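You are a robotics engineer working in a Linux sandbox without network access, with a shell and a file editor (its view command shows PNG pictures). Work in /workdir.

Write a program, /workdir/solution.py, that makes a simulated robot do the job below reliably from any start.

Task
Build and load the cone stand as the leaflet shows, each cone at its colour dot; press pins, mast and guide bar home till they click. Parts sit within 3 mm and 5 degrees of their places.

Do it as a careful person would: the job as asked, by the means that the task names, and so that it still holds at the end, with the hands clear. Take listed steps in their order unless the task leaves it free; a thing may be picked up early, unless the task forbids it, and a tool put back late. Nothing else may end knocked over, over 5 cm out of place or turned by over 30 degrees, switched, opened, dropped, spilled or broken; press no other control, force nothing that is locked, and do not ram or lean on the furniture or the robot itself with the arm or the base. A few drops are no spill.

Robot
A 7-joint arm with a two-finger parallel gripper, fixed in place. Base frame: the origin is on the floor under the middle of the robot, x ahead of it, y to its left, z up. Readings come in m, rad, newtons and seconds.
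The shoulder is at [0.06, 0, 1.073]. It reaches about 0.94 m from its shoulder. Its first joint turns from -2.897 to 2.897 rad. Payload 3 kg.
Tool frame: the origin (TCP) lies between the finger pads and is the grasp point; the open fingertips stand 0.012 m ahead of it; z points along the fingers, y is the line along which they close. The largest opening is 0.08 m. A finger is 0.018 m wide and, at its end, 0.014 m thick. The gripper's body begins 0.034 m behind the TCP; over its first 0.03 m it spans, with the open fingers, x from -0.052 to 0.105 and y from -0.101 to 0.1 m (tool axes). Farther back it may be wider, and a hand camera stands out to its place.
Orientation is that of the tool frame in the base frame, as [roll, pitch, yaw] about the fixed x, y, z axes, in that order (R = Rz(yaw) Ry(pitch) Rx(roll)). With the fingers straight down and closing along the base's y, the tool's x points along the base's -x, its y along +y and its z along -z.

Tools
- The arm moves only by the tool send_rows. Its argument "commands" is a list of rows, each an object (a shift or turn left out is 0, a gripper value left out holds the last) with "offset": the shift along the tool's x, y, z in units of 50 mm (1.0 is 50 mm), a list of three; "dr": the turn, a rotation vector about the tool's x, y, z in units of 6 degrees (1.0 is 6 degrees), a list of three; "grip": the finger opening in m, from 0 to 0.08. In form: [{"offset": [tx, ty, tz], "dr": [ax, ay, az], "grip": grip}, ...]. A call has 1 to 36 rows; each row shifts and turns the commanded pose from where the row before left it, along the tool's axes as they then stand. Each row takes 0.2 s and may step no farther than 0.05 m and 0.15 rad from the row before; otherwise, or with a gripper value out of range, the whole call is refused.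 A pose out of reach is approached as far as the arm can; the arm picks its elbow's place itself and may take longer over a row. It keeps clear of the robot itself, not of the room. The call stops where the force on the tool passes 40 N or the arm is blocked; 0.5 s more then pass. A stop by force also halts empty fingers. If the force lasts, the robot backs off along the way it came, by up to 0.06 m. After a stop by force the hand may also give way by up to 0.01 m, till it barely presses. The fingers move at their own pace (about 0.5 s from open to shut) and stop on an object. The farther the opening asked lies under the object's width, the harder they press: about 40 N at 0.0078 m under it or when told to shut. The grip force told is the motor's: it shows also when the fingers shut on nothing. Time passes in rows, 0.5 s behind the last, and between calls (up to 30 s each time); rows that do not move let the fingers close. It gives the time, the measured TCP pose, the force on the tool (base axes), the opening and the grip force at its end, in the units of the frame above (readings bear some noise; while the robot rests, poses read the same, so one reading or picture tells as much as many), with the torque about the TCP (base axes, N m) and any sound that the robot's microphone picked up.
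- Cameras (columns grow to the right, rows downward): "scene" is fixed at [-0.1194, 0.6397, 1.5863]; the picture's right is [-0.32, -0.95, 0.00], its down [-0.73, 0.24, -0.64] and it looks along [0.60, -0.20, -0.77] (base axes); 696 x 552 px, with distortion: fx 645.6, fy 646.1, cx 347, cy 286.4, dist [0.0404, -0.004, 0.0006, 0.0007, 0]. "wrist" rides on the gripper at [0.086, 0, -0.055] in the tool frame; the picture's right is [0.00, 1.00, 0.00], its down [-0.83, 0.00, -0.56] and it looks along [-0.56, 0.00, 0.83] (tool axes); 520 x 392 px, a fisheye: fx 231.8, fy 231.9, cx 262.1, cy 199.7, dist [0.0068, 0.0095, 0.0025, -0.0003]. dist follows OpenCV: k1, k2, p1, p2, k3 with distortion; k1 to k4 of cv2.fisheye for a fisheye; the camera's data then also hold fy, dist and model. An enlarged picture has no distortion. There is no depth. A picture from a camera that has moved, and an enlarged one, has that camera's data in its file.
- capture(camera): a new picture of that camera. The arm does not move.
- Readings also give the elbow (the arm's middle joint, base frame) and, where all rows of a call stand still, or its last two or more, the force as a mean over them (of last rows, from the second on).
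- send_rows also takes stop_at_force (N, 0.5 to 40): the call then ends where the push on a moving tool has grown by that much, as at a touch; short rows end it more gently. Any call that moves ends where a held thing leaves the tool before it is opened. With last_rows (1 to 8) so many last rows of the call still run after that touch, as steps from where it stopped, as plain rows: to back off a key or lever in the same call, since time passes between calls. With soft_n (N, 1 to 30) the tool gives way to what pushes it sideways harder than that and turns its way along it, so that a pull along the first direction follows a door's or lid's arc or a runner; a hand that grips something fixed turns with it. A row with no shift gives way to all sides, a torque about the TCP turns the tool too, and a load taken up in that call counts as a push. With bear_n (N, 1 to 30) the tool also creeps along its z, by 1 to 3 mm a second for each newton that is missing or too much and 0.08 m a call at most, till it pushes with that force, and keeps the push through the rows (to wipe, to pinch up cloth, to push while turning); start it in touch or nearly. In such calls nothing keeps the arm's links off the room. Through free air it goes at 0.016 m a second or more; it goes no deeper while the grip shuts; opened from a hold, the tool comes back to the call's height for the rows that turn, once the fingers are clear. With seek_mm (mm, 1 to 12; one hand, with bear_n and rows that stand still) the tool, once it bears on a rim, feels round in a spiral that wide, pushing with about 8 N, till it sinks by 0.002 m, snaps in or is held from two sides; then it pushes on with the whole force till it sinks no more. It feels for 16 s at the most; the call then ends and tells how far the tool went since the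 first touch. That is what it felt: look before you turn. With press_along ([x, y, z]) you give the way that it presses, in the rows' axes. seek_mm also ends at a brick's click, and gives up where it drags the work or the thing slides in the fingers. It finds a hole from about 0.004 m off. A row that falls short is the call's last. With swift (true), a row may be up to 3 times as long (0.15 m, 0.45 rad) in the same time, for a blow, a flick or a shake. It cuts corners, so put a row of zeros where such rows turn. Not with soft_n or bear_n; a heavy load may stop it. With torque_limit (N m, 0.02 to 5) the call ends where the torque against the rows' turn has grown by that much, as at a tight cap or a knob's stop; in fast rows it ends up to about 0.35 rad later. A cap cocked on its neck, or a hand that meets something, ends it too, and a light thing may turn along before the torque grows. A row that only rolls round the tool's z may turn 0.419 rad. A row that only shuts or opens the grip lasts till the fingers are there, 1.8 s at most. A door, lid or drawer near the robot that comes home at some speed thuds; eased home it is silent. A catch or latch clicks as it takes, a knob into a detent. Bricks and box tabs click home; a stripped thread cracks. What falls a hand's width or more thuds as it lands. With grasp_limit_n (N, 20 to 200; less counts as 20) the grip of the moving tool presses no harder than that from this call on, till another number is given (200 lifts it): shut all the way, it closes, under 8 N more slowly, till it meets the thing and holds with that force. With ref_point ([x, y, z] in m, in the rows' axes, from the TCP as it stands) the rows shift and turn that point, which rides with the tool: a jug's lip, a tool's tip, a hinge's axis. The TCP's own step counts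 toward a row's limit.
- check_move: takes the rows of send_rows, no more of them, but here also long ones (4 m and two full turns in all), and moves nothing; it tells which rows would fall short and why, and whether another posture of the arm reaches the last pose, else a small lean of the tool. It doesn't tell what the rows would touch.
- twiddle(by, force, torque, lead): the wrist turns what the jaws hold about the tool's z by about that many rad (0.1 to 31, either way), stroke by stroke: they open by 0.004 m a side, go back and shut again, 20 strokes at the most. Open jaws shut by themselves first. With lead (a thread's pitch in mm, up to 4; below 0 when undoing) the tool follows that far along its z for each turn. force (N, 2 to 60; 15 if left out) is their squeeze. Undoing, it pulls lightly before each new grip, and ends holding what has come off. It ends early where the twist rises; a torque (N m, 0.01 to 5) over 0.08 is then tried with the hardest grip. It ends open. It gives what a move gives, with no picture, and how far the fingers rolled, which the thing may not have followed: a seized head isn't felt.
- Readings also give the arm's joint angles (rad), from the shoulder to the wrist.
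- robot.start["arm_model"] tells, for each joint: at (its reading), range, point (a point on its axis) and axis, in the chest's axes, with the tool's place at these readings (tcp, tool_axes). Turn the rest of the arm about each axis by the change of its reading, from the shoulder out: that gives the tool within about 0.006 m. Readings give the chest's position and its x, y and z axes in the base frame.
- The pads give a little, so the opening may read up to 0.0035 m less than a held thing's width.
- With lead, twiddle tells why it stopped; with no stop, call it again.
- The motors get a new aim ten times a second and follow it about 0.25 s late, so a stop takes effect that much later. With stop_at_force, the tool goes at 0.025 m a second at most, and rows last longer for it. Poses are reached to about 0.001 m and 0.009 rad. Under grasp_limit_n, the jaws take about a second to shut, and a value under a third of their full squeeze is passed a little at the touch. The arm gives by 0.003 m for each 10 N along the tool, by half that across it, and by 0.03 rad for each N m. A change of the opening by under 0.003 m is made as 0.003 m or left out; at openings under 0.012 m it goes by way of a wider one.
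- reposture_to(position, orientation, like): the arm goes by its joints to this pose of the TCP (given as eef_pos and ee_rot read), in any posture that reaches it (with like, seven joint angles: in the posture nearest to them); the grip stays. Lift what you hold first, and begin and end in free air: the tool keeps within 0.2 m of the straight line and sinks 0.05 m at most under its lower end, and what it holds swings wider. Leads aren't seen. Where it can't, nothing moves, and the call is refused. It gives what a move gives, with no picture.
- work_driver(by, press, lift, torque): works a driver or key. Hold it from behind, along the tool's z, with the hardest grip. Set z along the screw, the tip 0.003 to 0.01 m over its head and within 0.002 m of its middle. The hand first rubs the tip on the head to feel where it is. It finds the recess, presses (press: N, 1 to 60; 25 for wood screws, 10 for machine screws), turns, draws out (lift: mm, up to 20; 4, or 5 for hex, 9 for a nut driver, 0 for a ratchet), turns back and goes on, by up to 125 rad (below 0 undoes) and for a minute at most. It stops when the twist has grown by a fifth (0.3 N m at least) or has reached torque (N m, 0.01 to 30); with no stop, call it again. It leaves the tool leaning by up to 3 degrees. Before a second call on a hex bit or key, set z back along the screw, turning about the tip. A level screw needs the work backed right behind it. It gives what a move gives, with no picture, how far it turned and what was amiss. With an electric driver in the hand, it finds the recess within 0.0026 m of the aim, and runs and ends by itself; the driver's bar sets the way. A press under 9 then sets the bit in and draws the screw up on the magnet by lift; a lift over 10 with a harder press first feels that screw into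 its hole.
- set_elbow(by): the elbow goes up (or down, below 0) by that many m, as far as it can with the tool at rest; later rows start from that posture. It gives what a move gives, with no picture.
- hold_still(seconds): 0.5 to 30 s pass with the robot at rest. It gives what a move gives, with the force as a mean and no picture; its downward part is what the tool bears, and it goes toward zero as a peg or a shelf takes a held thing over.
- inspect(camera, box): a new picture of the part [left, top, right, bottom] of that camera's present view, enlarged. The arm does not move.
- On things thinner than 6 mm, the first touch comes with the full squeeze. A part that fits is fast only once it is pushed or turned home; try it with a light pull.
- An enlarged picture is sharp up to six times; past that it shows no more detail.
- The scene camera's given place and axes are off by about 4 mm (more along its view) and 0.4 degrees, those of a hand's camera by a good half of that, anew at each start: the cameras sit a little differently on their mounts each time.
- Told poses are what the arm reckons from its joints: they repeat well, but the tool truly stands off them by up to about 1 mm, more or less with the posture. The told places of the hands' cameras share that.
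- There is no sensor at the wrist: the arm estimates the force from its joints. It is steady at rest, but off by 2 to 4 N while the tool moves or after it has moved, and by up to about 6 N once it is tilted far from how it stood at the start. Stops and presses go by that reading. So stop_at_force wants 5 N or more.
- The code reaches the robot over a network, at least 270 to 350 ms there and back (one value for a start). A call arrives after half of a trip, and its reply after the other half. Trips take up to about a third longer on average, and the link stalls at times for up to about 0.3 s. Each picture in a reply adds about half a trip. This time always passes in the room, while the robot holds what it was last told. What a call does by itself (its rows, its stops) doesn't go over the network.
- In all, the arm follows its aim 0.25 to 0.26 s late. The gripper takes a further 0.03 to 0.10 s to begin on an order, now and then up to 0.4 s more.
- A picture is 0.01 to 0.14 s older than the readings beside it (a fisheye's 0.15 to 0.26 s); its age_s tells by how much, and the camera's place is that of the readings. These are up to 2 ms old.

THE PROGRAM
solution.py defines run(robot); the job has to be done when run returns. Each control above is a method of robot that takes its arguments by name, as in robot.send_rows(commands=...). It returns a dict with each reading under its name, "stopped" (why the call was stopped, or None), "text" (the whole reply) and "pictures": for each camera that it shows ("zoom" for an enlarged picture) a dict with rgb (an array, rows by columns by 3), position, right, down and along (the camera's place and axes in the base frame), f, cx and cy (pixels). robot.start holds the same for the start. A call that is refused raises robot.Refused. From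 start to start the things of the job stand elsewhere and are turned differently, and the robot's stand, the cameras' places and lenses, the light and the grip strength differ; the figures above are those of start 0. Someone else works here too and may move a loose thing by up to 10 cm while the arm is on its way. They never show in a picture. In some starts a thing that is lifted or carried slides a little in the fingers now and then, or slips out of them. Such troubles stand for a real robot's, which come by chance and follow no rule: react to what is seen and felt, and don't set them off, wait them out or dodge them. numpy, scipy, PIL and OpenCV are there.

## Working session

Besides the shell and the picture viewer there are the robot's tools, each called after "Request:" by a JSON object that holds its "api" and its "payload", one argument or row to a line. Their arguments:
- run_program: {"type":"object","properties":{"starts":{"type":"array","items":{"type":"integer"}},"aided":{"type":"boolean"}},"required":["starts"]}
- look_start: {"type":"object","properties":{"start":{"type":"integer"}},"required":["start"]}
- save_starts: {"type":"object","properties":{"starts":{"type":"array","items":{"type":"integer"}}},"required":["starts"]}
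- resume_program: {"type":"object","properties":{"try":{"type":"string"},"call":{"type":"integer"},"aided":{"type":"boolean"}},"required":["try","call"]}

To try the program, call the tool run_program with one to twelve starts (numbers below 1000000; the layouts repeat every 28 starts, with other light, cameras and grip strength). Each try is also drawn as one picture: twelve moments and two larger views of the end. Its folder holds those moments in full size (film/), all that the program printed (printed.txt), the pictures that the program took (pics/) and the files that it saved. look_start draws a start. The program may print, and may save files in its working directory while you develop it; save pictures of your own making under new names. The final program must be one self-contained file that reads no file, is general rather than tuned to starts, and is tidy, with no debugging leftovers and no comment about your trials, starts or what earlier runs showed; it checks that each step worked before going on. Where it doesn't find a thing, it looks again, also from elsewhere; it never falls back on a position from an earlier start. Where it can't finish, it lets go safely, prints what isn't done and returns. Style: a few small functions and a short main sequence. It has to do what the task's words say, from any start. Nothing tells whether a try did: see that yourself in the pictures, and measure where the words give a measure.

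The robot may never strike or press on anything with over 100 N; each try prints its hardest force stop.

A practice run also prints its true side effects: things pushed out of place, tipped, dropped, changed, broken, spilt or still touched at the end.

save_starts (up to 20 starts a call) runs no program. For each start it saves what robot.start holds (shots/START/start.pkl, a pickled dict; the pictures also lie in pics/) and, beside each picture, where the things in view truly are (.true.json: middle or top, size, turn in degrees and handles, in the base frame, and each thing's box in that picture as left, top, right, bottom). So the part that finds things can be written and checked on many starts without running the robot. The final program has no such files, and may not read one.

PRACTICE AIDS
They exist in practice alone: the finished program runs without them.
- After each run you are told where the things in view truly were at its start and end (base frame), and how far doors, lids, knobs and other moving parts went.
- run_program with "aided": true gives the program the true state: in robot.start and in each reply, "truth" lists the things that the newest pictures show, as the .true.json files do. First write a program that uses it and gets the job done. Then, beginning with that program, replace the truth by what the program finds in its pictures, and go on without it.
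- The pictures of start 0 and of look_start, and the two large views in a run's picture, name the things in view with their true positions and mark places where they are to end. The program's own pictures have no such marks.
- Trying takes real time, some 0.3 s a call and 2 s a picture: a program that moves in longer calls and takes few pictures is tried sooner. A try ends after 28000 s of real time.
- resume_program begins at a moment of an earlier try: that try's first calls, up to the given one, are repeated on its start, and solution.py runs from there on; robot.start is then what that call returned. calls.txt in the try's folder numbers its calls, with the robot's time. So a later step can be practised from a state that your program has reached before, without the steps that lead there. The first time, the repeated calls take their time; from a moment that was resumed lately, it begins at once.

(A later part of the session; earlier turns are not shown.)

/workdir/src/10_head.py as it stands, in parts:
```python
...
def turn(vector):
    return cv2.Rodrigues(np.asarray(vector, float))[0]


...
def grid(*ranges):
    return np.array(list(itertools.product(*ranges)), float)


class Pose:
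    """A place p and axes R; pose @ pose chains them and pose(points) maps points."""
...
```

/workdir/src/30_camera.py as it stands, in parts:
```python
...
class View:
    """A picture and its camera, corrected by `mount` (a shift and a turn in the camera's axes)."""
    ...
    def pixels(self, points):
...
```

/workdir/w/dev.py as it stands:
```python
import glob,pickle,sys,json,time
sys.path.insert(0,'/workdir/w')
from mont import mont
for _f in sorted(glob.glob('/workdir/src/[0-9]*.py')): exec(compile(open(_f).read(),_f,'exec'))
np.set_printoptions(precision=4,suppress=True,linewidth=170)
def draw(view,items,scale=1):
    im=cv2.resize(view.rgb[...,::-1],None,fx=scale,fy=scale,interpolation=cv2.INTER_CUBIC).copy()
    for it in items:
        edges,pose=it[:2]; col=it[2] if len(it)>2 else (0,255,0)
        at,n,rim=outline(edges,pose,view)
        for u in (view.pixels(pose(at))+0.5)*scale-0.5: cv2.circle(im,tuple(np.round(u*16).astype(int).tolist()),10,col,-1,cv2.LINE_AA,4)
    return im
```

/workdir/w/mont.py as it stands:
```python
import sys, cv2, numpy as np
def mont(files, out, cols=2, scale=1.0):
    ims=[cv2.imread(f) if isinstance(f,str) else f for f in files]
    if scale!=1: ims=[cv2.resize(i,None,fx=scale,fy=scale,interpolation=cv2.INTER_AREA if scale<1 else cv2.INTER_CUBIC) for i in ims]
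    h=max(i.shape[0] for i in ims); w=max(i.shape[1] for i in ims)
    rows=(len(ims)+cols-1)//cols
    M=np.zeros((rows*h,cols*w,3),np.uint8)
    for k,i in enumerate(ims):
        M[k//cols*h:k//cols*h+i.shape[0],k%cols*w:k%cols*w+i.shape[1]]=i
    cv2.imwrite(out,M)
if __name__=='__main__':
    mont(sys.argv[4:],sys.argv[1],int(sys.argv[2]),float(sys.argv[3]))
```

View /workdir/w/a.png

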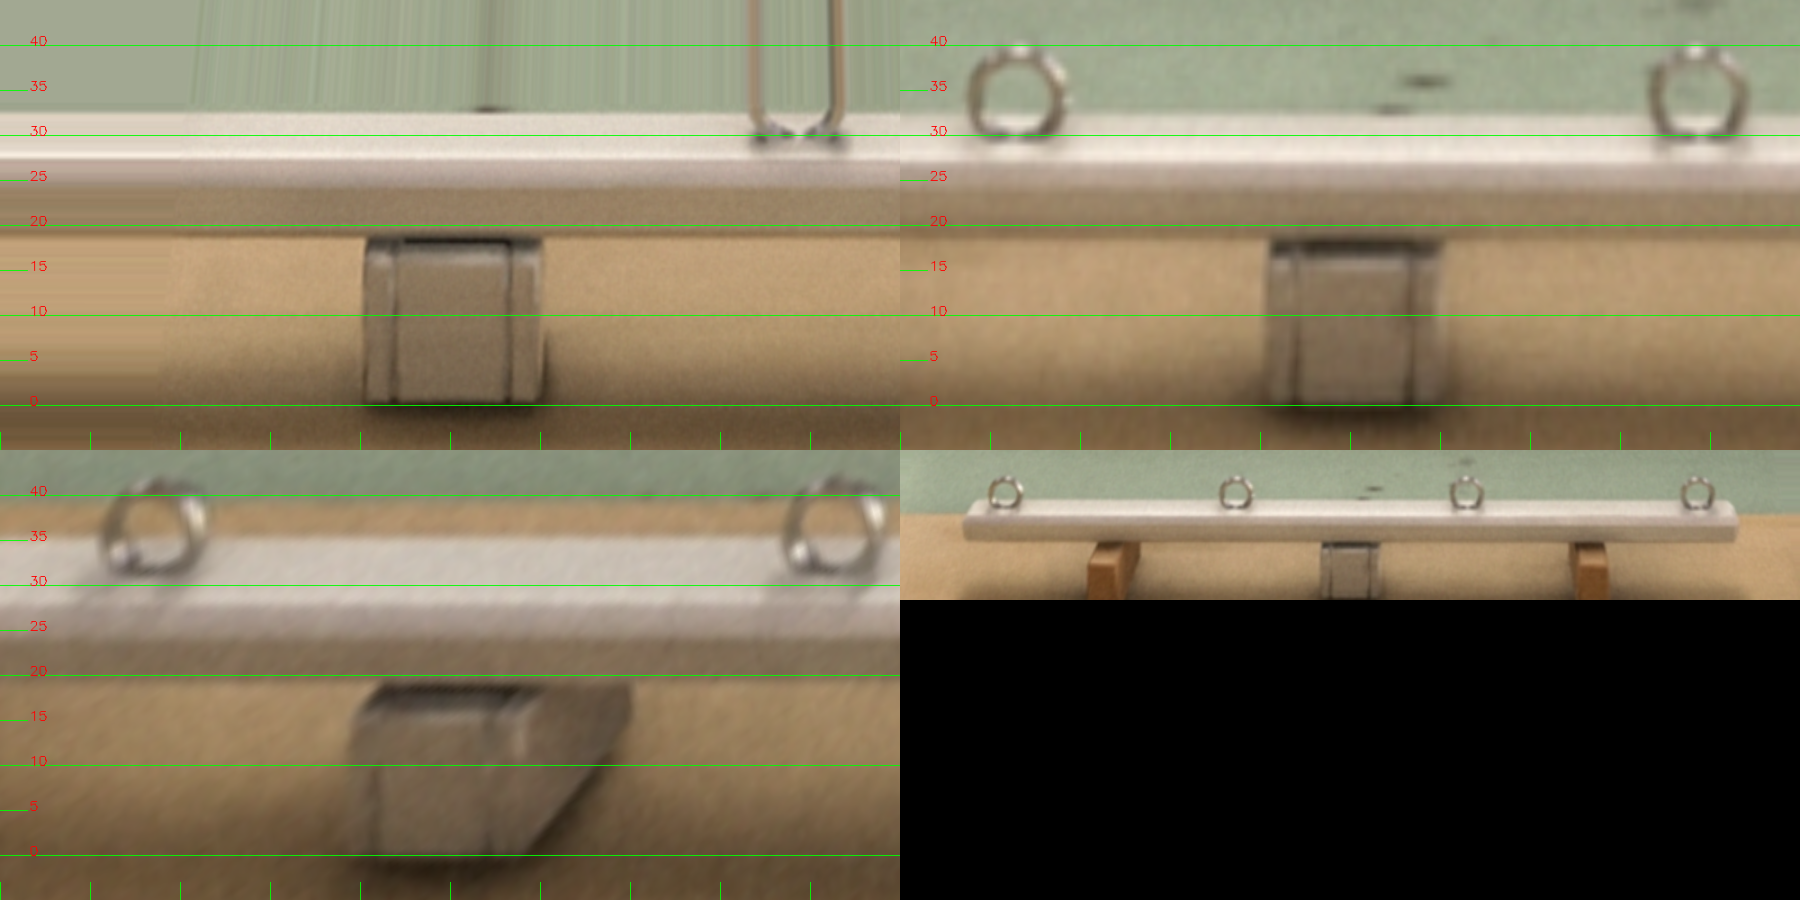

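```bash
cd /workdir
cat > src/50_arm.py <<'E'
# ---------------------------------------------------------------- the arm

LENS = Pose((0.086, 0, -0.055), np.c_[Y, turn(Y * -34.2 * DEG) @ -X, turn(Y * -34.2 * DEG) @ Z])


def facing(yaw, tilt=0.0):
    """Tool axes with the fingers down, the camera looking toward `yaw` and the tips swung that way by `tilt`."""
    return turn(Z * yaw) @ turn(Y * (np.pi - tilt))


def yaw_of(R):
    return np.arctan2(-R[0, 1], R[1, 1])


def wrapped(a):
    return (a + np.pi) % (2 * np.pi) - np.pi


def between(a, b, spin=None, step=0.04):
    """Poses that ease from a to b in a straight line, turning by `spin` about the vertical."""
    spin = wrapped(yaw_of(b.R) - yaw_of(a.R)) if spin is None else spin
    lean = Rotation.from_matrix(a.R.T @ turn(-Z * spin) @ b.R).as_rotvec()
    rows = max(np.linalg.norm(b.p - a.p) / step, (abs(spin) + np.linalg.norm(lean)) / 0.13, 0.5)
    pace = np.ones(int(np.ceil(rows)) + (rows > 1.5))
    if len(pace) > 2:
        pace[[0, -1]] = 0.5
    return [Pose(a.p + (b.p - a.p) * t, turn(Z * spin * t) @ a.R @ turn(lean * t))
            for t in np.cumsum(pace) / pace.sum()]


def as_rows(path):
    steps = [a.inv @ b for a, b in zip(path, path[1:])]
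    return [{"offset": (s.p / 0.05).tolist(), "dr": (Rotation.from_matrix(s.R).as_rotvec() / (6 * DEG)).tolist()}
            for s in steps]


E
cat > w/e3.py <<'E'
import pickle
np.set_printoptions(precision=4,suppress=True,linewidth=170)
KEYS={'stopped', 'text', 'time_s', 'eef_pos', 'ee_rot', 'ft_force', 'torque', 'gripper_width', 'gripper_force', 'joint angles', 'elbow', "joints allow a turn about the tool's z of", 'chest position', 'chest axes', 'truth', 'pictures','mean force'}
class A:
    def __init__(s,robot):
        s.robot=robot; s.r=robot.start; s.aim=s.meas(); s.log=[]
    def meas(s): return Pose(s.r['eef_pos'],Rotation.from_euler('xyz',s.r['ee_rot']).as_matrix())
    def go(s,p,R=None,grip=None,step=0.04,rest=1,**kw):
        b=Pose(p,s.aim.R if R is None else R)
        path=between(s.aim,b,step=step)+[b]*rest
        rows=as_rows([s.aim]+path)
        if grip is not None: rows[0]['grip']=grip
        s.r=s.robot.send_rows(commands=rows,**kw); s.aim=b; m=s.meas()
        print('go',b.p,'err',(m.p-b.p)*1e3,'F',s.r['ft_force'],'w',s.r['gripper_width'],s.r['gripper_force'],s.r['stopped'],s.r['time_s'],{k:v for k,v in s.r.items() if k not in KEYS})
        if s.r['stopped'] or any('reach' in k for k in s.r) or 'bear_n' in kw: s.aim=m
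    def up(s,d,**kw): s.go(s.aim.p+Z*d,**kw)
    def zoom(s,P,tag):
        v=View(dict(position=(s.aim@LENS).p,right=(s.aim@LENS).R[:,0],down=(s.aim@LENS).R[:,1],along=(s.aim@LENS).R[:,2],f=231.8,cx=262.1,cy=199.7,dist=[0.0068,0.0095,0.0025,-0.0003],model='fisheye'))
        u=v.pixels(np.array(P)); lo=np.maximum(u.min(0)-6,0); hi=np.minimum(u.max(0)+6,[520,392])
        z=s.robot.inspect(camera='wrist',box=[int(lo[0]),int(lo[1]),int(hi[0]),int(hi[1])])['pictures']['zoom']
        s.log.append((tag,z,{k:v for k,v in s.r.items() if k!='pictures'})); pickle.dump(s.log,open('log.pkl','wb'))
    def hand(s,tag,x,y,z): s.zoom(s.aim(grid(x,y,z)),tag)
K=Pose([0.4814,0.4886,0.749],turn(Z*-45*DEG))
k=lambda *a:K(np.array(a)*MM)
def run(robot):
    a=A(robot); F=facing(45*DEG)
    a.go(k(0,-101,200),F,grip=0.03)
    a.go(k(15,-101,110)); a.up(-0.035,rest=2); a.go(a.aim.p,grip=0,rest=4); a.up(0.06)
    a.go(k(38.5,0,22+75+10),rest=3); a.hand('pin',[-.006,.006],[-.01,.01],[-.015,.09])
    a.up(-0.035,stop_at_force=10); a.hand('pin2',[-.006,.006],[-.01,.01],[-.015,.09])
    for i in range(8): a.up(-0.002,rest=2)
    a.hand('pin3',[-.006,.006],[-.01,.01],[-.015,.09])
    a.go(a.aim.p,grip=0.03,rest=3); a.up(0.05); a.zoom([k(38.5,0,22),k(38.5,0,110)],'pin4')
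    # pad
    a.go(k(234,38,200),facing(45*DEG,0),grip=0.075); a.go(k(234,38,60)); a.go(k(234,38,16),rest=2,stop_at_force=10); a.go(a.aim.p,grip=0,rest=5,grasp_limit_n=20); a.up(0.12)
    a.go(k(38.5,0,120),rest=3); a.hand('pad',[-.03,.03],[-.03,.03],[-.005,.04])
    a.go(k(38.5,0,62),stop_at_force=8); a.hand('pad2',[-.03,.03],[-.03,.03],[-.005,.04])
    a.go(a.aim.p,grip=0.075,rest=3); a.up(0.09);a.zoom([k(38.5,0,22),k(38.5,0,110),k(0,0,22),k(70,0,22)],'pad3')
    # holder
    h=np.array([0.537,0.318,0.749])
    a.go(h+Z*0.14,grip=0.05); a.go(h+Z*0.028,rest=2); a.go(a.aim.p,grip=0,rest=5,grasp_limit_n=40); a.up(0.12)
    a.go(k(38.5,0,135),rest=3); a.hand('holder',[-.02,.02],[-.02,.02],[-.015,.05])
    a.go(k(38.5,0,62),stop_at_force=8); a.hand('holder2',[-.03,.03],[-.03,.03],[-.015,.04])
    a.go(a.aim.p,grip=0.05,rest=3); a.up(0.09);a.zoom([k(38.5,0,22),k(38.5,0,110),k(0,0,22),k(70,0,22)],'holder3')
    # cone
    h=np.array([0.236,0.584,0.749])
    a.up(0.05);a.go(h+Z*0.2,grip=0.066); a.go(h+Z*0.083,rest=2); a.go(a.aim.p,grip=0,rest=5); a.up(0.13)
    a.go(k(38.5,0,200),rest=3); a.hand('cone',[-.03,.03],[-.03,.03],[-.03,.11])
    a.go(k(38.5,0,105),stop_at_force=8); a.hand('cone2',[-.03,.03],[-.03,.03],[-.03,.11])
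    a.go(a.aim.p,grip=0.066,rest=3); a.up(0.09);a.zoom([k(38.5,0,22),k(38.5,0,150),k(0,0,22),k(70,0,22)],'cone3')
    # mast
    h=np.array([0.689,0.463,0.749])
    a.up(0.07,grip=0.035);a.go(h+Z*0.26,facing(45*DEG,10*DEG)); a.go(h+Z*0.198,rest=2); a.go(a.aim.p,grip=0,rest=5,grasp_limit_n=200); a.up(0.05)
    a.go(k(0,57.3,32+198+10),rest=3); a.zoom([a.aim.p+Z*.02,a.aim.p-Z*0.22],'mast');a.zoom([a.aim.p-Z*.16,a.aim.p-Z*0.22,k(30,57,32),k(-30,57,32)],'mast1')
    a.up(-0.045,stop_at_force=10);a.zoom([a.aim.p-Z*.14,k(30,57,32),k(-30,57,32)],'mast2')
    for i in range(8): a.up(-0.002,rest=2)
    a.go(a.aim.p,grip=0.03,rest=3); a.up(0.05); a.zoom([k(0,57,22),k(0,57,230)],'mast4')
    robot.capture(camera='scene')
E
cat > build.sh <<'E'
#!/bin/sh
cd /workdir; cat src/[0-9]*.py "$@" > solution.py
E
chmod +x build.sh; ./build.sh w/e3.py
```

```text
(no output)
```

Request:
{"api": "run_program", "payload": {
  "starts": [0],
  "aided": true
}}

```text
start 0: the program ran to its end; ended at 130 s after 78 calls; force stops 0; side effects: none; picture: runs/008_start0/film.png
truly, at the start (base frame, m): felt pad middle [0.739, 0.414, 0.76], turned -45.0 degrees; cone holder middle [0.623, 0.316, 0.769], turned -141.0 degrees; overlock cone middle [0.234, 0.712, 0.804], turned -45.0 degrees; felt pad middle [0.804, 0.349, 0.76], turned -45.0 degrees; cone holder middle [0.537, 0.318, 0.769], turned 0.0 degrees; overlock cone middle [0.365, 0.667, 0.804], turned -132.0 degrees; felt pad middle [0.675, 0.35, 0.76], turned -45.0 degrees; cone holder middle [0.634, 0.25, 0.769], turned -162.0 degrees; overlock cone middle [0.236, 0.584, 0.804], turned 112.0 degrees; felt pad middle [0.74, 0.285, 0.76], turned -45.0 degrees; cone holder middle [0.46, 0.341, 0.769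], turned -146.0 degrees; overlock cone middle [0.3, 0.774, 0.804], turned -45.0 degrees; spool pin middle [0.315, 0.513, 0.791], turned -45.0 degrees; spool pin middle [0.35, 0.477, 0.791], turned -45.0 degrees; spool pin middle [0.385, 0.442, 0.791], turned -45.0 degrees; spool pin middle [0.421, 0.407, 0.791], turned -45.0 degrees
truly, at the end (base frame, m): felt pad middle [0.739, 0.414, 0.76], turned -45.0 degrees; cone holder middle [0.623, 0.316, 0.769], turned -141.0 degrees; overlock cone middle [0.234, 0.712, 0.804], turned -45.0 degrees; felt pad middle [0.804, 0.349, 0.76], turned -45.0 degrees; overlock cone middle [0.365, 0.667, 0.804], turned -132.0 degrees; felt pad middle [0.509, 0.462, 0.775], turned -41.0 degrees; cone holder middle [0.634, 0.25, 0.769], turned -162.0 degrees; overlock cone middle [0.508, 0.461, 0.834], turned 112.0 degrees; felt pad middle [0.74, 0.285, 0.76], turned -45.0 degrees; cone holder middle [0.46, 0.341, 0.769], turned -146.0 degrees; overlock cone middle [0.3, 0.774, 0.804], turned -45.0 degrees; spool pin middle [0.315, 0.513, 0.791], turned -45.0 degrees; spool pin middle [0.35, 0.477, 0.791], turned -45.0 degrees; spool pin middle [0.385, 0.442, 0.791], turned -45.0 degrees; guide mast middle [0.523, 0.53, 0.86], turned -45.0 degrees; thread guide bar middle [0.555, 0.605, 0.769], turned -45.0 degrees
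9.6 None 87.8 {}
go [0.5086 0.4614 0.854 ] err [-0.1236  1.1236  8.1   ] F [-1.7, 0.5, 1.0] w 0.0445 39.6 stopped in row 5: the force on the tool changed by as much as was asked; the commanded pose now lies on the row's line, as far along as the tool got 93.1 {'stopped in row 5': "the force on the tool changed by as much as was asked; the commanded pose now lies on the row's line, as far along as the tool got"}
go [0.5085 0.4625 0.8621] err [ 0.1 -0.1  0.1] F [-1.0, 0.2, 0.0] w 0.0665 0.1 None 95.2 {}
go [0.5085 0.4625 0.9521] err [ 0.  -0.1 -0.4] F [0.5, 0.3, -1.0] w 0.0665 0.2 None 97.0 {}
go [0.5085 0.4625 1.0221] err [ 0.   0.1 -0.2] F [0.8, 0.3, 0.3] w 0.0353 0.1 None 99.2 {}
go [0.689 0.463 1.009] err [ 0.2 -0.8 -0.2] F [-1.3, -0.9, 0.0] w 0.0353 0.1 None 101.4 {}
go [0.689 0.463 0.947] err [ 0.5 -0.8 -0.1] F [-0.6, 0.0, 2.9] w 0.0353 0.1 None 103.2 {}
go [0.689 0.463 0.947] err [ 0.5 -0.8  0.2] F [-0.4, 0.0, 2.8] w 0.0122 39.8 None 105.4 {}
go [0.689 0.463 0.997] err [ 0.3 -0.9 -0.3] F [1.0, 0.8, 0.1] w 0.0122 39.7 None 106.8 {}
go [0.5219 0.5291 0.989 ] err [ 0.1828 -0.5172  0.1   ] F [0.8, 0.3, 0.1] w 0.0122 40.0 None 109.5 {}
go [0.5219 0.5291 0.944 ] err [-0.1172  0.0828 10.2   ] F [1.8, 0.0, 2.1] w 0.0122 40.1 stopped in row 2: the force on the tool changed by as much as was asked; the commanded pose now lies on the row's line, as far along as the tool got 113.1 {'stopped in row 2': "the force on the tool changed by as much as was asked; the commanded pose now lies on the row's line, as far along as the tool got"}
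go [0.5218 0.5292 0.9522] err [0.1 0.1 2. ] F [1.6, -0.4, 4.9] w 0.0122 40.0 None 115.0 {}
go [0.5218 0.5292 0.9502] err [ 0.3 -0.1  3.9] F [1.8, -0.2, 7.7] w 0.0122 39.9 None 116.4 {}
go [0.5218 0.5292 0.9482] err [0.8 0.  6. ] F [0.7, -0.3, 11.4] w 0.0122 40.0 None 117.8 {}
go [0.5218 0.5292 0.9462] err [ 1.  -0.1  7.9] F [0.6, -0.4, 14.3] w 0.0122 40.0 None 119.2 {}
go [0.5218 0.5292 0.9442] err [1.3 0.2 9.8] F [0.4, -0.6, 17.4] w 0.0122 40.2 None 120.7 {}
go [0.5218 0.5292 0.9422] err [ 0.4  0.3 11.1] F [-1.2, -1.8, 17.8] w 0.0122 40.3 None 122.1 {'heard': 'snap'}
go [0.5218 0.5292 0.9402] err [ 0.5  0.3 13.1] F [-2.0, -2.5, 21.0] w 0.0122 40.0 None 123.5 {}
go [0.5218 0.5292 0.9382] err [ 0.6  0.4 15. ] F [-2.7, -3.4, 24.3] w 0.0122 39.9 None 124.9 {}
go [0.5218 0.5292 0.9382] err [ 0.4  0.3 15. ] F [1.1, -0.6, 1.0] w 0.03 0.0 None 127.4 {}
go [0.5218 0.5292 0.9882] err [ 0.1 -0.8 -0.6] F [0.2, 0.6, 0.4] w 0.03 0.0 None 128.8 {}
```

```bash
cd /workdir; head -42 runs/008_start0/printed.txt | sed 's/stopped in row.*got [0-9.]* {/STOP {/; s/the force on the tool changed.*tool got//' | cut -c1-170; python3 - <<'E'
import pickle,sys,cv2
sys.path.insert(0,'w')
from mont import mont
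L=pickle.load(open('runs/008_start0/log.pkl','rb'))
print([t for t,z,r in L])
mont([z['rgb'][...,::-1].copy() for t,z,r in L if t not in('pin2','mast2')],'w/a.png',5,0.7)
E
```

```text
go [0.41   0.4172 0.949 ] err [-0.5822  0.1178 -0.5   ] F [1.2, -0.3, 0.3] w 0.0304 0.1 None 3.1 {}
go [0.4206 0.4066 0.859 ] err [ 0.1112 -0.2756 -0.2   ] F [0.2, -0.3, 0.5] w 0.0304 0.0 None 4.9 {}
go [0.4206 0.4066 0.824 ] err [-0.0888 -0.3756 -0.2   ] F [0.7, -0.7, 1.0] w 0.0304 0.1 None 6.3 {}
go [0.4206 0.4066 0.824 ] err [-0.1888 -0.4756 -0.2   ] F [0.7, -0.7, 1.1] w 0.008 39.9 None 8.3 {}
go [0.4206 0.4066 0.884 ] err [-0.6888 -0.3756  0.4   ] F [0.6, -0.5, -0.2] w 0.008 40.1 None 9.8 {}
go [0.5086 0.4614 0.856 ] err [-0.6236 -0.4764 -0.6   ] F [-2.1, -0.4, 0.7] w 0.008 39.7 None 12.0 {}
go [0.5086 0.4614 0.821 ] err [0.2764 0.5236 8.8   ] F [0.0, 0.7, 2.2] w 0.008 39.8 STOP {'heard': 'snap', 'stopped in row 2': ""}
go [0.5089 0.4619 0.8278] err [0.1 0.  2. ] F [-0.6, 0.0, 4.9] w 0.008 40.3 None 16.8 {}
go [0.5089 0.4619 0.8258] err [0.4 0.2 3.9] F [-1.6, -1.0, 8.7] w 0.008 40.1 None 18.2 {}
go [0.5089 0.4619 0.8238] err [0.9 0.7 5.6] F [-2.9, -2.7, 12.6] w 0.008 39.7 None 19.7 {}
go [0.5089 0.4619 0.8218] err [0.8 0.9 7.6] F [-1.3, -1.9, 15.2] w 0.008 40.4 None 21.1 {}
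go [0.5089 0.4619 0.8198] err [1.1 1.  9.6] F [-3.9, -3.1, 19.4] w 0.008 39.8 None 22.5 {}
go [0.5089 0.4619 0.8178] err [ 1.3  1.  11.7] F [-3.6, -4.3, 23.1] w 0.008 40.3 None 23.9 {}
go [0.5089 0.4619 0.8158] err [ 1.3  1.1 13.7] F [-3.5, -3.7, 26.3] w 0.008 39.6 None 25.4 {}
go [0.5089 0.4619 0.8138] err [ 1.5  1.4 15.6] F [-4.3, -4.5, 30.0] w 0.008 40.0 None 26.8 {}
go [0.5089 0.4619 0.8138] err [ 1.4  1.5 15.6] F [0.1, 0.8, 0.4] w 0.03 0.1 None 29.9 {}
go [0.5089 0.4619 0.8638] err [ 0.4  0.3 -0.2] F [-0.3, -0.4, 0.5] w 0.03 0.0 None 31.4 {}
go [0.6737 0.35   0.949 ] err [ 0.967  -0.1071 -0.1   ] F [1.0, 0.6, 0.4] w 0.0756 0.1 None 34.3 {}
go [0.6737 0.35   0.809 ] err [ 0.067  -0.1071  0.    ] F [0.1, 0.7, 0.8] w 0.0756 0.1 None 36.3 {}
go [0.6737 0.35   0.765 ] err [-0.033  -0.5071 -0.3   ] F [0.0, 0.2, 0.3] w 0.0756 0.1 None 39.3 {}
go [0.6737 0.35   0.765 ] err [ 0.267  -0.8071 -0.1   ] F [-0.1, 0.5, 0.7] w 0.0357 17.3 None 42.9 {}
go [0.6737 0.35   0.885 ] err [ 0.067   0.3929 -0.6   ] F [0.0, 0.9, 0.4] w 0.0357 17.2 None 44.7 {}
go [0.5086 0.4614 0.869 ] err [ 0.1764 -0.4764 -0.4   ] F [1.0, 0.0, -0.1] w 0.0357 16.6 None 47.3 {}
go [0.5086 0.4614 0.811 ] err [ 0.1764  0.2236 36.2   ] F [-0.1, -1.1, 2.0] w 0.0357 17.1 STOP {'stopped in row 1': ""}
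go [0.5088 0.4616 0.8472] err [0.1 0.  0. ] F [0.2, -1.0, 1.5] w 0.0749 0.0 None 52.2 {}
go [0.5088 0.4616 0.9372] err [-0.1  0.   0.2] F [0.0, 0.0, 1.2] w 0.0749 0.1 None 54.0 {}
go [0.537 0.318 0.889] err [-0.8 -0.6 -0.2] F [0.8, 0.6, 0.5] w 0.0498 0.0 None 56.5 {}
go [0.537 0.318 0.777] err [-0.2 -0.2 -0.4] F [0.5, -0.5, 1.2] w 0.0498 0.0 None 58.5 {}
go [0.537 0.318 0.777] err [-0.2 -0.2 -0.3] F [0.5, -0.5, 1.2] w 0.0308 40.0 None 60.8 {}
go [0.537 0.318 0.897] err [-0.6  0.  -0.4] F [0.0, 0.0, 1.4] w 0.0308 40.1 None 62.6 {}
go [0.5086 0.4614 0.884 ] err [-0.4236 -0.3764 -0.5   ] F [1.2, 0.1, -0.4] w 0.0308 40.2 None 65.0 {}
go [0.5086 0.4614 0.811 ] err [ 0.0764 -0.2764  0.4   ] F [0.5, -0.3, 1.7] w 0.0308 40.0 None 69.4 {}
go [0.5086 0.4614 0.811 ] err [ 0.0764 -0.3764  0.4   ] F [0.4, -0.3, 1.9] w 0.0498 0.1 None 71.8 {}
go [0.5086 0.4614 0.901 ] err [-0.1236 -0.5764 -0.1   ] F [-1.0, 0.1, 0.9] w 0.0498 0.1 None 73.6 {}
go [0.5086 0.4614 0.951 ] err [-0.1236 -0.3764  0.    ] F [0.3, -1.1, 0.3] w 0.0498 0.2 None 75.5 {}
go [0.236 0.584 0.949] err [0.2 1.6 0.6] F [-0.6, 0.3, 2.0] w 0.0657 0.1 None 78.3 {}
go [0.236 0.584 0.832] err [0.1 1.4 0.2] F [0.9, 0.2, 1.4] w 0.0657 0.1 None 80.3 {}
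go [0.236 0.584 0.832] err [0.3 1.2 0.5] F [1.4, 1.0, 1.3] w 0.0445 39.6 None 82.6 {}
go [0.236 0.584 0.962] err [0.3 0.6 0.5] F [-0.3, 2.3, 0.4] w 0.0445 40.0 None 84.6 {}
go [0.5086 0.4614 0.949 ] err [-0.1236  0.5236  0.1   ] F [1.1, 0.9, -1.4] w 0.0445 39.6 None 87.8 {}
go [0.5086 0.4614 0.854 ] err [-0.1236  1.1236  8.1   ] F [-1.7, 0.5, 1.0] w 0.0445 39.6 STOP {'stopped in row 5': ""}
go [0.5085 0.4625 0.8621] err [ 0.1 -0.1  0.1] F [-1.0, 0.2, 0.0] w 0.0665 0.1 None 95.2 {}
['pin', 'pin2', 'pin3', 'pin4', 'pad', 'pad2', 'pad3', 'holder', 'holder2', 'holder3', 'cone', 'cone2', 'cone3', 'mast', 'mast1', 'mast2', 'mast4']
```

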